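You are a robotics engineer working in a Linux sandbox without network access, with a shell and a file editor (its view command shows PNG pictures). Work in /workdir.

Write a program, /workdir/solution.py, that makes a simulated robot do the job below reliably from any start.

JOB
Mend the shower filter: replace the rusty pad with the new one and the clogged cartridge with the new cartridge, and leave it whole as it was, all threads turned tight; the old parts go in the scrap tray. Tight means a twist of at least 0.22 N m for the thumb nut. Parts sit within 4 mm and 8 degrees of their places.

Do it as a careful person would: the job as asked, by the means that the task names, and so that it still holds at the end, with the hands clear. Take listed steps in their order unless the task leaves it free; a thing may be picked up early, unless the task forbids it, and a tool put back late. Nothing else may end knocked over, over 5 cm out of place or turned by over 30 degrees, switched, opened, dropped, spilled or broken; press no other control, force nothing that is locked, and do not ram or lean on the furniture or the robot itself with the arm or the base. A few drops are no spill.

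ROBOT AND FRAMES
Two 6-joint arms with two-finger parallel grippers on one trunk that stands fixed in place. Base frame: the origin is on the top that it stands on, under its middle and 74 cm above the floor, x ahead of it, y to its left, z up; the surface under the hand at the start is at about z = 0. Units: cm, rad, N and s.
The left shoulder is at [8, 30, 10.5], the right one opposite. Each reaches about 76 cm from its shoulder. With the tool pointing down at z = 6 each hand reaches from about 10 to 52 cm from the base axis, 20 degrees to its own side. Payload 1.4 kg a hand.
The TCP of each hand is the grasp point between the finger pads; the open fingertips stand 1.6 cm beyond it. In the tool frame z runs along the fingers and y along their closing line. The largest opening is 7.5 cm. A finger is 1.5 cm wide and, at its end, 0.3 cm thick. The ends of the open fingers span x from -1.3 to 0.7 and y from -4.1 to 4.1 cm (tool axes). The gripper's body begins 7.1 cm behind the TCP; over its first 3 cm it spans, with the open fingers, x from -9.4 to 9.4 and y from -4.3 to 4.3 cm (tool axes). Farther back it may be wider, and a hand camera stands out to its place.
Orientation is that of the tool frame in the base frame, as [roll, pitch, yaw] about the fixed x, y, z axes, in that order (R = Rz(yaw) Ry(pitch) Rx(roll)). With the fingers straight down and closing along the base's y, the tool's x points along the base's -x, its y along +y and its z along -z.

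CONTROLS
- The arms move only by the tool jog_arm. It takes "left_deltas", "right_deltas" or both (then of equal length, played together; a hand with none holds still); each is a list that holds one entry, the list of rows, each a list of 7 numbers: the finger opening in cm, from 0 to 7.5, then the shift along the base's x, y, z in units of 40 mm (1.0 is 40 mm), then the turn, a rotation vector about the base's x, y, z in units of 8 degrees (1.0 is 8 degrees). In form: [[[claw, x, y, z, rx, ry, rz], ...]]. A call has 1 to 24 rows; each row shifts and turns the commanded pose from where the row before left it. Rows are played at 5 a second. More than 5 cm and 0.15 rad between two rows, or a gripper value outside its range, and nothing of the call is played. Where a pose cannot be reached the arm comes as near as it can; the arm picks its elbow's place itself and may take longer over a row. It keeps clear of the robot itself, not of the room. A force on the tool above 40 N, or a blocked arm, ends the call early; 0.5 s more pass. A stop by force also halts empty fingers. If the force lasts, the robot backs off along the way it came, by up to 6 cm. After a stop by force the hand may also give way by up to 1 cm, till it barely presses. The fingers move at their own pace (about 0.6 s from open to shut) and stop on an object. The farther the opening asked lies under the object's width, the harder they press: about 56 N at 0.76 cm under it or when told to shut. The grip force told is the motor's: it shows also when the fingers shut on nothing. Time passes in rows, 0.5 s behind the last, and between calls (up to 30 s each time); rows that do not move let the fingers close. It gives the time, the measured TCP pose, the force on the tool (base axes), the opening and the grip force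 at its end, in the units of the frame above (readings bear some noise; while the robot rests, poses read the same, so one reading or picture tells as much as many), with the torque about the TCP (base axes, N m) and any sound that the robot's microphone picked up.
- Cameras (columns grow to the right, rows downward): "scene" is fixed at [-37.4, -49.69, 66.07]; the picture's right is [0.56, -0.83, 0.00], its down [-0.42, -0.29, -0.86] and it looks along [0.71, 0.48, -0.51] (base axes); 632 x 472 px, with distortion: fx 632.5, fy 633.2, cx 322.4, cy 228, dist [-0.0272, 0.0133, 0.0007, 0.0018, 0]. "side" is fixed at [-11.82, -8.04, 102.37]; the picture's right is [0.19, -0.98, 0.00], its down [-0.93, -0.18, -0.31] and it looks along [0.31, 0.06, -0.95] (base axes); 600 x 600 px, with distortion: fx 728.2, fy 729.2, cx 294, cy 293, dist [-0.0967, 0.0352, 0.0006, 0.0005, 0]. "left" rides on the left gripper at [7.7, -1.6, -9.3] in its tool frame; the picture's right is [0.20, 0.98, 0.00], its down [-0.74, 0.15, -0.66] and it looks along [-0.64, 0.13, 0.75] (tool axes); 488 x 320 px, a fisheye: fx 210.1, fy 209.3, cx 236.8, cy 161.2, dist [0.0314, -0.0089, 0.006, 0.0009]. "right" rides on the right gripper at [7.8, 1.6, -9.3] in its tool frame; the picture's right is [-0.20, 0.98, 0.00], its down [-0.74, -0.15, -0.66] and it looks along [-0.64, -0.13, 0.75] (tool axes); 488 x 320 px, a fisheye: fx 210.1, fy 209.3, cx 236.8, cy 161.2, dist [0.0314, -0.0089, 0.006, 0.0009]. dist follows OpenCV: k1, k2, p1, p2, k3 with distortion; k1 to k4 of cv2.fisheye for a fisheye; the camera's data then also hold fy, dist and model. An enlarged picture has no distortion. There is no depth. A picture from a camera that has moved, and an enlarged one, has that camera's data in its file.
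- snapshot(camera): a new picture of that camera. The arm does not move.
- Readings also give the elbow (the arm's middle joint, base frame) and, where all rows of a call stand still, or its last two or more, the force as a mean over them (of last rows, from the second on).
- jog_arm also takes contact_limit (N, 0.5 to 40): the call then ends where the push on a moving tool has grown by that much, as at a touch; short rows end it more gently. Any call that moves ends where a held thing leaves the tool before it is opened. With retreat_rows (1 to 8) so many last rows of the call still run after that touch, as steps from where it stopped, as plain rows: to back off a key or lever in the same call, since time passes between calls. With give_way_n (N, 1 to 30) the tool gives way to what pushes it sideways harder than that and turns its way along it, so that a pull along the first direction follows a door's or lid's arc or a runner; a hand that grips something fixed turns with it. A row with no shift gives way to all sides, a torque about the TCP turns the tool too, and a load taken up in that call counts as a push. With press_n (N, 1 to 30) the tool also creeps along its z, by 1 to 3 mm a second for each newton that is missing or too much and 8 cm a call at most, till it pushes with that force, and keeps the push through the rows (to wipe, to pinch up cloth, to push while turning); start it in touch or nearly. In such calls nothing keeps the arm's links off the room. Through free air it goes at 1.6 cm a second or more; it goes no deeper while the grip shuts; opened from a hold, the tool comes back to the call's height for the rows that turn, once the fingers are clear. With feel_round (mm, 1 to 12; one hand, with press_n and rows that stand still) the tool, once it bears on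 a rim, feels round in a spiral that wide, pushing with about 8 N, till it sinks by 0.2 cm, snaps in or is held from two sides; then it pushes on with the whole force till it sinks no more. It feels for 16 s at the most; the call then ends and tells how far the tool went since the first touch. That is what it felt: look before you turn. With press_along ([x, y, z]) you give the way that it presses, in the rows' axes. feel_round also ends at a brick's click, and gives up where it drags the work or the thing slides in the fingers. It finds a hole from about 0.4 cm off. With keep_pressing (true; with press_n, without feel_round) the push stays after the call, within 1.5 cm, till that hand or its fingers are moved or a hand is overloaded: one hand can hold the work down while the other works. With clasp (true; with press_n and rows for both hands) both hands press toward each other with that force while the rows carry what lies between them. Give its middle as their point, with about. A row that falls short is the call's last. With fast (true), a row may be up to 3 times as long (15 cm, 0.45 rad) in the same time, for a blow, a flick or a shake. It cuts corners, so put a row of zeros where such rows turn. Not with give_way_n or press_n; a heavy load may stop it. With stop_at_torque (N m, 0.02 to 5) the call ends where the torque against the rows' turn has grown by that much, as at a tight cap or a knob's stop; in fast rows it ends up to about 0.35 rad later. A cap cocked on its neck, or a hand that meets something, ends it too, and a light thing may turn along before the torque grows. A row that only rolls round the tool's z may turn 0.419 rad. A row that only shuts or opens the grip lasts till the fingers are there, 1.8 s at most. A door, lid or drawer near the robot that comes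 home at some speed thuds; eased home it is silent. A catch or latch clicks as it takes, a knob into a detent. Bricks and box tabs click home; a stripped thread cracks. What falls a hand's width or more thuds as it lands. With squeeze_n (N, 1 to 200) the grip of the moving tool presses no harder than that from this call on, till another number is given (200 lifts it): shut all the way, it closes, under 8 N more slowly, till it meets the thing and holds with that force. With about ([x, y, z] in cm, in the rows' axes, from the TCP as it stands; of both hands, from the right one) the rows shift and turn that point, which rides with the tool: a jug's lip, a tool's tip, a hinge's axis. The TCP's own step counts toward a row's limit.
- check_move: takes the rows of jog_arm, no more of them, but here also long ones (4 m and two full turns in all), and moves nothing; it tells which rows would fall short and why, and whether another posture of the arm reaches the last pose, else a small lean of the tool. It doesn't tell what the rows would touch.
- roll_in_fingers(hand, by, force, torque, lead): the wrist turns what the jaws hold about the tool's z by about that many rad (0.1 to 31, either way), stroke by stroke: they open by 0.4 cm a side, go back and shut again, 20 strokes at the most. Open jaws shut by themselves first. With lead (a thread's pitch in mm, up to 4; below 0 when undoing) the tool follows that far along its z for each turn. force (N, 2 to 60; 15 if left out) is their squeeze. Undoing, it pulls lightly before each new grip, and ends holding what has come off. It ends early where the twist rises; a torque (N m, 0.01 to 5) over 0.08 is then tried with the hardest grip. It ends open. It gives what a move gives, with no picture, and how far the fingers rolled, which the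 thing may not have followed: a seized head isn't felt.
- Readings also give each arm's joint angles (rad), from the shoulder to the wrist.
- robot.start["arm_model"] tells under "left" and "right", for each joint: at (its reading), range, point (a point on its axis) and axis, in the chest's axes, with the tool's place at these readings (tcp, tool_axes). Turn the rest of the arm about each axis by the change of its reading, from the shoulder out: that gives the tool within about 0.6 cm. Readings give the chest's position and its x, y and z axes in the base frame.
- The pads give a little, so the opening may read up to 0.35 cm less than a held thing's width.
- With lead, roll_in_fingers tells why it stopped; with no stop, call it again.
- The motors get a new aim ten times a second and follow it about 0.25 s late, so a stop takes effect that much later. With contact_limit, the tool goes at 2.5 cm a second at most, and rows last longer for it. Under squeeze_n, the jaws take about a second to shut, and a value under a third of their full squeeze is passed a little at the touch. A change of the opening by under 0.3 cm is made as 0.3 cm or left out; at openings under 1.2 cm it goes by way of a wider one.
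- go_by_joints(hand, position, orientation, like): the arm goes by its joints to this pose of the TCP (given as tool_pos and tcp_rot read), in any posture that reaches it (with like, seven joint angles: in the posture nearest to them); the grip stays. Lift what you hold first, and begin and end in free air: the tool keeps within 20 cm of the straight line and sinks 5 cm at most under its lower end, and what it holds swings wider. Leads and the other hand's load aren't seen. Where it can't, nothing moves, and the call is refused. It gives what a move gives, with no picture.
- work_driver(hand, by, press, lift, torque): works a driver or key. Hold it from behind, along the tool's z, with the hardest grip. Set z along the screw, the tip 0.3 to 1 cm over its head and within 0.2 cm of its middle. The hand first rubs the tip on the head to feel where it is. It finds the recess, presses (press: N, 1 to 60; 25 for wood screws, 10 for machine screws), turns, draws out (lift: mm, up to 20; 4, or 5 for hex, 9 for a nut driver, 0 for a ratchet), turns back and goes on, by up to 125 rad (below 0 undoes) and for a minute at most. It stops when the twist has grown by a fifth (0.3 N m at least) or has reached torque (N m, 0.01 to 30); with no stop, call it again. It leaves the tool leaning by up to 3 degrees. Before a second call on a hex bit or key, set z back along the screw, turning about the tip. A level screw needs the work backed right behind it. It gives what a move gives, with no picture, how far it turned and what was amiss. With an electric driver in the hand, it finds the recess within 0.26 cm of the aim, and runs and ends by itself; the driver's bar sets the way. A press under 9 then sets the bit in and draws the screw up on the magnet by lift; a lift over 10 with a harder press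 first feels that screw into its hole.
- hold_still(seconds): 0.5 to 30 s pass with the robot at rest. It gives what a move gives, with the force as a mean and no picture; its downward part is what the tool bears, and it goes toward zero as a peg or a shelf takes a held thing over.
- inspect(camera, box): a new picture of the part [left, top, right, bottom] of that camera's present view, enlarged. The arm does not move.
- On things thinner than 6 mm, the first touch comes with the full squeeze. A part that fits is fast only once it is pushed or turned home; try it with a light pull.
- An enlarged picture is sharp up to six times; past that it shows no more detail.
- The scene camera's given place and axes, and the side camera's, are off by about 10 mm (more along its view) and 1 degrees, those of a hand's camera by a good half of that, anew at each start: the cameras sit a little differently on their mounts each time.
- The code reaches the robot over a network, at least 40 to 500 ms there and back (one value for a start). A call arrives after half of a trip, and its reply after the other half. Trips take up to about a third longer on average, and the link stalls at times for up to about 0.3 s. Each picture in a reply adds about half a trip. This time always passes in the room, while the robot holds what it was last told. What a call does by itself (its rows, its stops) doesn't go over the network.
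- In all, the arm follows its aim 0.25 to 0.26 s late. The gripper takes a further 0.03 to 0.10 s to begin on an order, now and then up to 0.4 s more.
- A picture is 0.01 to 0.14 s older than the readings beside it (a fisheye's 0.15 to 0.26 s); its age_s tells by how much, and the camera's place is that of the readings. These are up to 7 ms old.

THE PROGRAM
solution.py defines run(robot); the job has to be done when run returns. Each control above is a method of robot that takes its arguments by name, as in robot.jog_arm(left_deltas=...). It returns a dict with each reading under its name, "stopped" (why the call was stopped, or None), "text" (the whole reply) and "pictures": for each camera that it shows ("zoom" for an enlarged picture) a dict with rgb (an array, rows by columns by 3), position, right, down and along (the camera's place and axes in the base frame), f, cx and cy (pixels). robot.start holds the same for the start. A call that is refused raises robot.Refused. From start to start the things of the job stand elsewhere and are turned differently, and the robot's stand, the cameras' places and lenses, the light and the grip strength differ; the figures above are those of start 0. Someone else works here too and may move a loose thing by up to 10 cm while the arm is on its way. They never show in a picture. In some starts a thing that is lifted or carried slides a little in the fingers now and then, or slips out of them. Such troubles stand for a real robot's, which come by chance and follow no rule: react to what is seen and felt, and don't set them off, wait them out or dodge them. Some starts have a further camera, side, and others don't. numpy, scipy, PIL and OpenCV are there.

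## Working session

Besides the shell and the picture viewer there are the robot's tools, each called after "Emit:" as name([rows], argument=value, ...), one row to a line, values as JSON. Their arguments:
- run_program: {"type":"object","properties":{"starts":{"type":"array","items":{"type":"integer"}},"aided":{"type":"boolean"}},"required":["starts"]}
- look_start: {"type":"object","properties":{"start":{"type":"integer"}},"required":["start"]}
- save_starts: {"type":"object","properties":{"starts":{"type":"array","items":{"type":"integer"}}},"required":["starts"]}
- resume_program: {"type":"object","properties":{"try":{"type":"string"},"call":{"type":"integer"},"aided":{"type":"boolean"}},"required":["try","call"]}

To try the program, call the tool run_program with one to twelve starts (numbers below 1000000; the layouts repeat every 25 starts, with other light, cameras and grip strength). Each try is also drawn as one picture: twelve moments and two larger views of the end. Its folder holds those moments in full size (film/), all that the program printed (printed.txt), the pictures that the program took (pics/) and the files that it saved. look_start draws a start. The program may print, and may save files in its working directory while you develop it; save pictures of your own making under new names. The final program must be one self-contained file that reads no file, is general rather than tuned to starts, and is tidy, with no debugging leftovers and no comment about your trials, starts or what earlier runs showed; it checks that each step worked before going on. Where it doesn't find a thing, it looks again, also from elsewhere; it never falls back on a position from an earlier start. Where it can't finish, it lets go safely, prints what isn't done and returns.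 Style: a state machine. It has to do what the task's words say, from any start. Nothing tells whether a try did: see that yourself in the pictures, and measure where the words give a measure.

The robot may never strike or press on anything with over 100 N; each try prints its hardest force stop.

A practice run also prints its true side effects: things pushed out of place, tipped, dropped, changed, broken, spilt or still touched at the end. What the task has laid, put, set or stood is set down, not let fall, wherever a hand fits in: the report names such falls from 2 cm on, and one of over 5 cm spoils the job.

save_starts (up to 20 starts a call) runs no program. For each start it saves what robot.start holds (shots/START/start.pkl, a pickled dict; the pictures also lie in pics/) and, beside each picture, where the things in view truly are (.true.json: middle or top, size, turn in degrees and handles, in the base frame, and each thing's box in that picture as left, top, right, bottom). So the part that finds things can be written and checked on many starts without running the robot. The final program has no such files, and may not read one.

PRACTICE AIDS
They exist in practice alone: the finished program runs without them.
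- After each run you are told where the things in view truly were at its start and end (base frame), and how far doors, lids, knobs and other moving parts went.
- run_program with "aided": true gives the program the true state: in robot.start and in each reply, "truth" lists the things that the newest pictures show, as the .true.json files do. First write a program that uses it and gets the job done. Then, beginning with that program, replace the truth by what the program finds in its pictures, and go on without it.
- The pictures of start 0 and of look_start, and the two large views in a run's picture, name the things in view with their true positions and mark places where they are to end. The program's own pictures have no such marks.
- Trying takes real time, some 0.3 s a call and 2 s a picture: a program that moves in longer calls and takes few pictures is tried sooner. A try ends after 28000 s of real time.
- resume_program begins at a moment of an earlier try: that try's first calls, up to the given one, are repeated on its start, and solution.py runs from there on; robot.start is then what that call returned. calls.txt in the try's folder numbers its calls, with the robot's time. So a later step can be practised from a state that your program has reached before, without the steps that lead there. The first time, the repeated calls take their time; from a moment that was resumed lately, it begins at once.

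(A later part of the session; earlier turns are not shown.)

View /workdir/view/a.png

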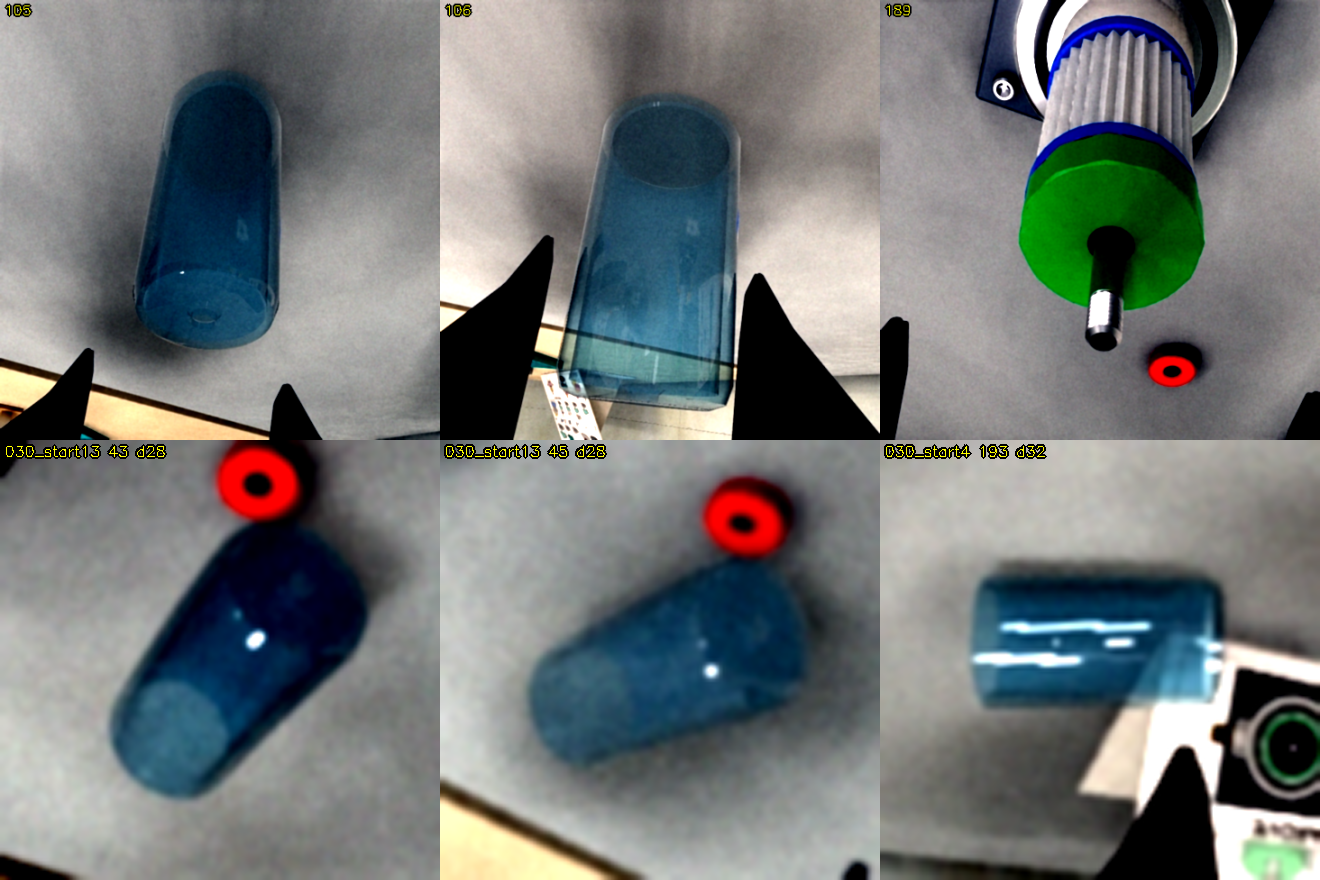

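```bash
cd /workdir/dev && wc -l src/*.py && cat src/10_head.py src/20_kin.py src/30_cam.py
```

```text
   66 src/10_head.py
  134 src/20_kin.py
  301 src/30_cam.py
  127 src/40_models.py
  101 src/50_room.py
  283 src/60_arm.py
  375 src/65_bench.py
  144 src/70_plan.py
  406 src/80_job.py
 1937 total
"""Mends the shower filter: strips the rod, scraps the old pad and cartridge, rebuilds it with the new ones.

All lengths are in cm. The joint readings are corrected by a model that is fitted to the hand cameras' views of
the filter; every part is found again just before it is taken, and measured in the fingers before it is threaded.
"""
from dataclasses import dataclass

import cv2
import numpy as np
from scipy.sparse.csgraph import dijkstra
from scipy.spatial.transform import Rotation

UP = np.array([0.0, 0.0, 1.0])
deg = np.radians


class Trouble(Exception):
    """A step did not work."""


def turn(vector):
    vector = np.array(vector, float)
    return Rotation.from_rotvec(vector.reshape(-1, 3)).as_matrix().reshape(vector.shape + (3,))


def turn_of(matrix):
    return Rotation.from_matrix(matrix).as_rotvec()


def about_z(angle):
    return turn(np.multiply.outer(angle, UP))


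def heading(vector):
    return np.arctan2(vector[..., 1], vector[..., 0])


def length(vector):
    return np.linalg.norm(vector, axis=-1)


def unit(vector):
    return vector / (length(vector)[..., None] + 1e-12)


def wrap(angle):
    return (angle + np.pi) % (2 * np.pi) - np.pi


def at_height(point, z):
    return np.array([point[0], point[1], z])


def apply(rot, vector):
    return (rot @ vector[..., None])[..., 0]


def inverse(rot):
    return np.swapaxes(rot, -1, -2)


def small_turn(rot):
    """The turn vector of a small rotation, quickly."""
    return 0.5 * (rot - inverse(rot))[..., [2, 0, 1], [1, 2, 0]]


# ---------------------------------------------------------------- kinematics and their calibration

JOINTS = [0, 1, 3, 4, 5, 6]
DOWN = np.diag([-1.0, 1.0, -1.0])


def tool_rot(yaw, tilt, lean=0.0):
    """The fingers point down; a negative tilt swings them away from the camera's side, lean swings them sideways."""
    return about_z(yaw) @ DOWN @ turn(np.multiply.outer(tilt, [0, 1, 0])) @ turn(np.multiply.outer(lean, [1, 0, 0]))


class Chain:
    """An arm's six joints, as the robot's own model has them."""

    def __init__(self, start, side):
        model, chest, axes = start["arm_model"][side], np.array(start["chest position"]), np.array(start["chest axes"])
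        self.zero = np.array(model["at"])[JOINTS]
        self.low, self.high = np.array(model["range"])[JOINTS].T + [[0.035], [-0.035]]
        self.points = np.array(model["point"])[JOINTS] @ axes + chest
        self.axes = unit(np.array(model["axis"])[JOINTS] @ axes)
        self.crossing = np.cross(np.eye(3), self.axes[:, None])
        self.tcp = np.array(model["tcp"]) @ axes + chest
        self.tool = Rotation.from_matrix((np.array(model["tool_axes"]) @ axes).T).as_matrix()

    def walk(self, q):
        """The tool's position and rotation, and the joints' points and axes."""
        rot, shift = np.broadcast_to(np.eye(3), q.shape[:-1] + (3, 3)), np.zeros(q.shape[:-1] + (3,))
        points, axes = [], []
        for j, crossing in enumerate(self.crossing):
            points.append(rot @ self.points[j] + shift)
            axes.append(rot @ self.axes[j])
            angle = (q[..., j] - self.zero[j])[..., None, None]
            rot = rot @ (np.eye(3) + np.sin(angle) * crossing + (1 - np.cos(angle)) * (crossing @ crossing))
            shift = points[-1] - rot @ self.points[j]
        return rot @ self.tcp + shift, rot @ self.tool, np.stack(points, -2), np.stack(axes, -2)

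    def margin(self, q):
        return np.minimum(q - self.low, self.high - q).min(-1)


def solve_joints(walk, pos, rot, q):
    """The joint angles near q at which walk gives these poses, and whether it does."""
    for _ in range(16):
        at, facing, points, axes = walk(q)
        miss = np.concatenate([pos - at, 20 * small_turn(rot @ inverse(facing))], -1)
        if np.abs(miss).max(initial=0) < 2e-3:
            break
        slopes = np.concatenate([np.cross(axes, at[..., None, :] - points), 20 * axes], -1)
        step = np.linalg.solve(slopes @ inverse(slopes) + 0.1 * np.eye(6), slopes @ miss[..., None])[..., 0]
        q = q + step / np.maximum(1, np.abs(step).max(-1, keepdims=True) / 0.35)
    return q, (np.abs(miss).max(-1) < 0.02) & ((rot * facing).sum((-1, -2)) > 2)


@dataclass
class Sighting:
    """The pose of the filter, or of the arm's own fingers, in a hand camera's frame."""
    q: np.ndarray
    slack: np.ndarray
    rot: np.ndarray
    pos: np.ndarray
    weight: np.ndarray
    of_fingers: bool


class Calibration:
    """Where tool and hand camera truly are at given joint readings.

    Its values are the camera's turn and shift on its mount, the shift of the arm's foot, and for each joint its
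    offset, its backlash and the two parts of its encoder's wobble.
    """
    SPREAD = np.repeat([0.008, 0.5, 0.9, 0.045, 0.045, 0.003, 0.003] + [0.012] * 4, 3)

    def __init__(self, chain, eye, axes):
        self.chain, self.eye, self.axes = chain, eye, axes
        self.values, self.sightings = np.zeros(len(self.SPREAD)), []

    def walk(self, q, slack=0.0, values=None):
        values = self.values if values is None else values
        foot, offset, backlash, sine, cosine = np.split(values, [6, 9, 15, 21, 27], -1)[1:]
        pos, rot, points, axes = self.chain.walk(q + offset + backlash * slack + sine * np.sin(q) + cosine * np.cos(q))
        return pos + foot, rot, points + foot[..., None, :], axes

    def foot_shift(self):
        return self.values[6:9]

    def count(self):
        return sum(not sighting.of_fingers for sighting in self.sightings)

    def mount(self, values=None):
        """The camera's place and axes in the tool's frame."""
        values = self.values if values is None else values
        return self.eye + values[..., 3:6], self.axes @ turn(-values[..., :3])

    def misses(self, sighting, values, site):
        """How far a sighting lies from what these values and the filter's site (x, y, yaw) foretell."""
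        eye, axes = self.mount(values)
        if sighting.of_fingers:
            rot, pos = axes, apply(axes, -eye)
        else:
            at, facing = self.walk(sighting.q, sighting.slack, values)[:2]
            axes = axes @ inverse(facing)
            rot, pos = axes @ about_z(site[..., 2]), apply(axes, site * [1, 1, 0] - at - apply(facing, eye))
        return np.concatenate([small_turn(rot @ sighting.rot.T), pos - sighting.pos], -1)

    def add(self, q, slack, view, fit, of_fingers=False):
        both, pos = np.kron(np.eye(2), view.axes), view.axes @ (fit.pos - view.eye)
        information = both @ fit.information @ both.T
        lever = np.block([[np.eye(3), np.zeros((3, 3))], [np.cross(pos, np.eye(3)), np.eye(3)]])
        floor = lever @ np.diag(np.repeat([0.001, 0.03], 3) ** 2) @ lever.T
        weight = information @ np.linalg.inv(np.eye(6) + floor @ information)
        self.sightings.append(Sighting(q, slack, view.axes @ fit.rot, pos, weight, of_fingers))


def calibrate(calibrations, site, site_spread):
    """Fits the arms' values, and the filter's site within its spread, to all sightings; returns the site."""
    spread = np.concatenate([site_spread, *[c.SPREAD for c in calibrations]])
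    state = np.concatenate([np.zeros(3), *[c.values for c in calibrations]]) / spread
    trials = np.vstack([np.zeros(len(state)), 1e-3 * np.eye(len(state))])
    for step in range(7):
        information, pull = np.eye(len(state)), state.copy()
        values = (state + trials) * spread
        for calibration, own in zip(calibrations, np.split(values[:, 3:], len(calibrations), 1)):
            for sighting in calibration.sightings:
                misses = calibration.misses(sighting, own, site + values[:, :3])
                slopes = (misses[1:] - misses[0]) * 1e3
                doubt = 1 + misses[0] @ sighting.weight @ misses[0] / 25 * (step > 1)
                information += slopes @ sighting.weight @ slopes.T / doubt
                pull += slopes @ sighting.weight @ misses[0] / doubt
        state = state - np.linalg.solve(information, pull)
    for calibration, own in zip(calibrations, np.split((state * spread)[3:], len(calibrations))):
        calibration.values = own
    return site + (state * spread)[:3]


# ---------------------------------------------------------------- pictures

# Weights of red, green and blue in which a thing stands out from its background.
CHANNELS = {"dark": [-1 / 3] * 3, "bright": [1 / 3] * 3, "red": [1, -0.5, -0.5], "green": [-0.7, 1, -0.3],
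            "blue": [-0.7, -0.3, 1], "slate": [-0.7, -0.3, 0.3], "yellow": [0.5, 0.5, -1], "rust": [1, 0, -1],
            "tint": [-1, 0.3, 0.7], "paper": [1 / 3] * 3}


class View:
    """A picture with its lens and its camera's place; the rows of axes are right, down and along."""

    def __init__(self, picture, eye=None, axes=None):
        self.lens = picture
        self.rgb = picture["rgb"].astype(np.float32)
        self.eye = np.array(picture["position"], float) if eye is None else eye
        self.axes = np.array([picture[k] for k in ("right", "down", "along")]) if axes is None else axes
        self.f = picture["f"]
        self.blocked = lambda points: np.zeros(points.shape[:-1], bool)
        self.clear = np.ones(self.rgb.shape[:2], np.uint8)
        self._channels = {}
        if picture.get("model") == "fisheye":
            rows, columns = self.clear.shape
            self.clear = cv2.circle(0 * self.clear, (columns // 2, rows // 2), int(0.48 * columns), 1, -1)

    def project(self, points):
        lens, d = self.lens, (points - self.eye) @ self.axes.T
        if lens.get("model") == "fisheye":
            r = np.hypot(d[..., 0], d[..., 1]) + 1e-9
            a = np.arctan2(r, d[..., 2])
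            scale = a * np.polyval([*lens["dist"][::-1], 1], np.minimum(a, 1.5) ** 2) / r
            x, y = d[..., 0] * scale, d[..., 1] * scale
        else:
            depth = np.maximum(d[..., 2], 0.01)
            x, y = d[..., 0] / depth, d[..., 1] / depth
            if "dist" in lens:
                k1, k2, p1, p2, k3 = lens["dist"]
                r2 = np.minimum(x * x + y * y, 1.0)
                g = 1 + k1 * r2 + k2 * r2 ** 2 + k3 * r2 ** 3
                x, y = x * g + 2 * p1 * x * y + p2 * (r2 + 2 * x * x), y * g + p1 * (r2 + 2 * y * y) + 2 * p2 * x * y
        return np.stack([lens["cx"] + self.f * x, lens["cy"] + lens.get("fy", self.f) * y], -1)

    def shows(self, pixels, border=3):
        last = np.array(self.clear.shape[::-1]) - 1
        cells = np.clip(pixels, 0, last).astype(int)
        return ((pixels > border) & (pixels < last - border)).all(-1) & (self.clear[cells[..., 1], cells[..., 0]] > 0)

    def mask_hand(self):
        """Leaves out the pixels in which the hand hides what lies far off."""
        across, down = np.mgrid[-1.3:1.3:0.01, -0.5:1:0.01]
        rays = np.stack([np.sin(across) * np.cos(down), np.sin(down), np.cos(across) * np.cos(down)], -1)
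        points = self.eye + 50 * rays @ self.axes
        for pixel in self.project(points[self.blocked(points)]).astype(int).tolist():
            cv2.circle(self.clear, pixel, 5, 0, -1)
        return self

    def channel(self, name, blur=0.9):
        if (name, blur) not in self._channels:
            image = self.rgb if name == "any" else self.rgb @ np.array(CHANNELS[name], np.float32)
            if name == "tint":
                image *= 150 / (self.rgb.mean(-1) + 25)
            elif name == "paper":
                image = 100 * np.maximum(image / self.table_level(), 1.1)
            self._channels[name, blur] = cv2.GaussianBlur(image, (0, 0), blur)
        return self._channels[name, blur]

    def sample(self, name, pixels, blur=0.9):
        flat = pixels.reshape(-1, 2).astype(np.float32)
        grid = np.resize(flat, (-(-len(flat) // 1024), 1024, 2))
        values = cv2.remap(self.channel(name, blur), grid, None, cv2.INTER_LINEAR, borderMode=cv2.BORDER_REPLICATE)
        return values.reshape(-1, *values.shape[2:])[:len(flat)].reshape(pixels.shape[:-1] + values.shape[2:])

    def table_level(self):
        """How bright the table is."""
        pixels = self.project(np.mgrid[0:45, -45:45, 0:1].reshape(3, -1).T.astype(float))
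        return float(np.median(self.sample("bright", pixels[self.shows(pixels)])))


@dataclass
class Edges:
    """Points on a model's edges with their directions; the model's side is the higher one in the channel."""
    points: np.ndarray
    along: np.ndarray
    outward: np.ndarray
    channel: str
    weight: float = 1.0

    def only(self, mask):
        return Edges(self.points[mask], self.along[mask], self.outward[mask], self.channel, self.weight)

    def clear_of(self, eye, cylinders):
        """Without the points that lie behind upright cylinders (radius, bottom, top) on the model's axis."""
        seen = np.ones(len(self.points), bool)
        for cylinder in cylinders:
            seen &= ~behind_cylinder(self.points, eye, *cylinder)
        return self.only(seen)

    def in_view(self, view, rot, pos):
        """The points' pixels, and there the edge's direction and its outward normal."""
        world = self.points @ rot.T + pos
        pixels = view.project(world)
        along = unit(view.project(world + 0.01 * self.along @ rot.T) - pixels)
        normal = along[:, ::-1] * [1, -1]
        outward = view.project(world + 0.01 * self.outward @ rot.T) - pixels
        return pixels, along, normal * np.sign((outward * normal).sum(1))[:, None]


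def joined(pieces, channel, weight=1.0):
    return Edges(*(np.vstack(column) for column in zip(*pieces)), channel, weight)


def line(start, end, outward, count, inset=0.1):
    start, end = np.array(start, float), np.array(end, float)
    points = start + np.linspace(inset, 1 - inset, count)[:, None] * (end - start)
    return points, np.tile(unit(end - start), (count, 1)), np.tile(np.array(outward, float), (count, 1))


def circle(radius, z, count, sense=1):
    a = (np.arange(count) + 0.5) * 2 * np.pi / count
    radial = np.c_[np.cos(a), np.sin(a), 0 * a]
    return radius * radial + z * UP, np.cross(UP, radial), sense * radial


def behind_cylinder(points, eye, radius, bottom, top):
    ray = eye - points
    rise = np.where(np.abs(ray[..., 2]) < 1e-9, 1e-9, ray[..., 2])
    a, b = (bottom - points[..., 2]) / rise, (top - points[..., 2]) / rise
    first, last = np.maximum(np.minimum(a, b), 0), np.minimum(np.maximum(a, b), 1)
    nearest = -(points[..., :2] * ray[..., :2]).sum(-1) / ((ray[..., :2] ** 2).sum(-1) + 1e-9)
    nearest = np.clip(nearest, first, np.maximum(first, last))
    return (last > first) & (length(points[..., :2] + nearest[..., None] * ray[..., :2]) < radius)


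def outline(profile, eye, count=48, sides=5):
    """The silhouette of a convex solid of revolution with the profile (radius, z), as pieces of edges."""
    profile = np.array(profile, float)
    radial, along, _ = circle(1.0, 0.0, count)
    corners = radial[:, None] * profile[None, :, :1] + UP * profile[None, :, 1:]
    sight = np.arctan2(eye[2] - corners[..., 2], ((eye - corners) * radial[:, None]).sum(-1))
    sight = wrap(sight - sight[:, :1]) + sight[:, :1]
    pieces, each = [], np.arange(count)
    for corner, sense in ((sight.argmax(1), -1), (sight.argmin(1), 1)):
        slope = sight[each, corner] + sense * np.pi / 2
        outward = radial * np.cos(slope)[:, None] + UP * np.sin(slope)[:, None]
        points = corners[each, corner]
        good = (np.cos(slope) > 0.02) & (np.abs(np.sin(slope)) > 0.03)
        good &= ((points - UP * profile[:, 1].mean()) * outward).sum(1) > 0
        pieces.append((points[good], along[good], outward[good]))
    radius = profile[:, 0].max()
    wall = profile[profile[:, 0] == radius, 1]
    return pieces + flanks(radius, wall.min(), wall.max(), eye, sides)


def flanks(radius, bottom, top, eye, count):
    """The two straight sides of an upright cylinder's silhouette."""
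    if not count or length(eye[:2]) < 1.2 * radius:
        return []
    outwards = about_z(heading(eye) + np.array([-1, 1]) * np.arccos(radius / length(eye[:2])))[:, :, 0]
    return [line(radius * out + bottom * UP, radius * out + top * UP, out, count, 0.5 / count) for out in outwards]


def edge_candidates(view, edges, pixels, along, normal, reach):
    """Offsets along the normals and strengths of the four best steps in the picture near each pixel."""
    steps = np.arange(-reach - 1, reach + 1.01, 0.5)
    strip = (pixels[:, None, None] + steps[:, None, None] * normal[:, None, None]
             + 1.2 * np.arange(-2, 3)[:, None] * along[:, None, None])
    values = view.sample(edges.channel, strip).mean(2)
    drop = values[:, :-2] - values[:, 2:]
    if edges.channel == "any":
        drop = np.sqrt((drop ** 2).mean(-1))
    before, here, after = drop[:, :-2], drop[:, 1:-1], drop[:, 2:]
    peaks = np.where((here >= before) & (here > after), np.maximum(here, 0), 0)
    best = np.arange(len(pixels))[:, None], np.argsort(-peaks, 1)[:, :4]
    between = (before - after)[best] / np.minimum((before - 2 * here + after)[best], -1e-6)
    return steps[2:-2][best[1]] + 0.25 * np.clip(between, -1, 1), peaks[best]


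@dataclass
class Fit:
    """A model's pose, the information on its (turn, shift), and the shares of its edges that were found."""
    rot: np.ndarray
    pos: np.ndarray
    information: np.ndarray
    score: float = 0.0
    shares: tuple = ()
    count: int = 0

    def doubt(self):
        """How loosely the picture fixes the place of a thing that stands on the table."""
        return np.sqrt(np.trace(np.linalg.inv(self.information[2:5, 2:5] + 1e-3 * np.eye(3))[1:, 1:]))


def fit_edges(view, model, rot, pos, spread, reaches=(10, 5, 3), about=None):
    """Pulls the model's edges onto the picture's; spread is the pose's uncertainty (turn, shift) about a pose."""
    prior_rot, prior_pos = about or (rot, pos)
    prior = np.diag(np.array(spread, float) ** -2) if np.ndim(spread) == 1 else np.linalg.inv(spread)
    for reach in reaches:
        groups = []
        for edges in model(rot.T @ (view.eye - pos)):
            world = edges.points @ rot.T + pos
            edges = edges.only(view.shows(view.project(world), 4) & ~view.blocked(world))
            if len(edges.points):
                pixels, along, normal = edges.in_view(view, rot, pos)
                groups.append((edges, pixels, normal, *edge_candidates(view, edges, pixels, along, normal, reach)))
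            else:
                groups.append(None)
        if not any(groups):
            return Fit(rot, pos, np.zeros((6, 6)))
        for width in (0.5 * reach, 0.35 * reach, 0.25 * reach, max(0.7, 0.18 * reach)):
            information, pull, found = np.zeros((6, 6)), np.zeros(6), []
            for edges, pixels, normal, offsets, strengths in filter(None, groups):
                arms = edges.points @ rot.T
                now = view.project(arms + pos)
                slopes = ((view.project(arms + pos + 1e-3 * np.eye(3)[:, None]) - now) * normal).sum(-1).T * 1e3
                slopes = np.c_[np.cross(arms, slopes), slopes]
                misses = offsets - ((now - pixels) * normal).sum(1)[:, None]
                belief = strengths ** 2 / (strengths ** 2 + 2.5 ** 2) * np.exp(-0.5 * (misses / width) ** 2)
                belief *= np.sqrt(strengths / (strengths.max(1, keepdims=True) + 1e-6))
                belief /= belief.sum(1, keepdims=True) + 0.15
                weight = edges.weight / (2 * max(width, 1.0)) ** 2
                information += weight * slopes.T @ (slopes * belief.sum(1)[:, None])
                pull += weight * slopes.T @ (belief * misses).sum(1)
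                found.append(belief.sum(1) > 0.5)
            away = np.r_[turn_of(rot @ prior_rot.T), pos - prior_pos]
            step = np.linalg.solve(information + prior, pull - prior @ away)
            rot, pos = turn(step[:3]) @ rot, pos + step[3:]
    shares, hits = iter([hit.mean() for hit in found]), np.concatenate(found)
    return Fit(rot, pos, information, hits.mean(), tuple(next(shares) if g else np.nan for g in groups), len(hits))


def contrast(view, model, rots, places, eye, grain):
    """How well the model, as seen from eye in its own frame, stands out at each of many poses (0 to 1)."""
    blur = round(float(np.clip(0.6 * grain * view.f / np.median(length(places - view.eye)), 0.7, 12)), 1)
    total, weights = np.zeros(len(places)), 0.0
    for edges in model(eye):
        if not len(edges.points):
            continue
        inner, outer = (np.einsum("nij,kj->nki", rots, edges.points + s * grain * edges.outward) + places[:, None]
                        for s in (-1, 1))
        pixels = view.project(inner), view.project(outer)
        step = view.sample(edges.channel, pixels[0], blur) - view.sample(edges.channel, pixels[1], blur)
        if edges.channel == "any":
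            step = np.abs(step).mean(-1)
        seen = view.shows(pixels[0]) & view.shows(pixels[1])
        if len(places) < 1000:
            seen &= ~view.blocked(inner)
        total += edges.weight * (seen * step / (np.abs(step) + 10)).sum(1)
        weights += edges.weight * len(edges.points)
    return total / weights


def slide(view, model, rot, pos, span, deep=0.0, frame=None):
    """The position where the model stands out best, within span along two axes of a frame and deep along its third,
    which is the line of sight unless told otherwise."""
    if frame is None:
        sight = unit(pos - view.eye)
        across = unit(np.cross(sight, view.axes[1]))
        frame = np.array([across, np.cross(sight, across), sight])
    while True:
        grain = span / 8
        offsets = np.stack(np.meshgrid(*[np.linspace(-span, span, 17)] * 2, np.unique([-deep, 0, deep])), -1)
        places = pos + offsets.reshape(-1, 3) @ frame
        rots = np.broadcast_to(rot, (len(places), 3, 3))
        pos = places[contrast(view, model, rots, places, rot.T @ (view.eye - pos), grain).argmax()]
        if grain < 0.12:
            return pos
        span, deep = 2.5 * grain, deep / 2


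def scan(view, model, centre, span, grain, yaws=None, least=0.15, count=4, apart=3.0):
    """The best places (score, position, yaw) of a model on the table; a round one is given no yaws."""
    axes = [np.arange(c - s, c + s + 1e-6, grain) for c, s in zip(centre[:2], np.broadcast_to(span, 2))]
    places = np.stack(np.meshgrid(*axes, [centre[2]]), -1).reshape(-1, 3)
    if yaws is None:
        places = places[view.shows(view.project(places + UP), -20)]
    if not len(places):
        return []
    if yaws is None:
        places = places[np.argsort(length(places - view.eye))]
        angles, scores = heading(view.eye - places), []
        for band in np.array_split(np.arange(len(places)), len(places) // 1500 + 1):
            sight = view.eye - places[band[len(band) // 2]]
            eye = about_z(-heading(sight)) @ sight
            scores.append(contrast(view, model, about_z(angles[band]), places[band], eye, grain))
        scores = np.concatenate(scores)
    else:
        table = [contrast(view, model, np.broadcast_to(about_z(yaw), (len(places), 3, 3)), places,
                          about_z(-yaw) @ (view.eye - np.median(places, axis=0)), grain) for yaw in yaws]
        scores, angles = np.max(table, 0), np.array(yaws)[np.argmax(table, 0)]
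    best = []
    for _ in range(count):
        i = scores.argmax()
        if scores[i] > least:
            best.append((scores[i], places[i], angles[i]))
        scores = np.where(length(places - places[i]) < apart, -1, scores)
    return best


def in_pixels(view, pos, *sizes):
    return [max(3, round(size * view.f / length(pos - view.eye))) for size in sizes]
```

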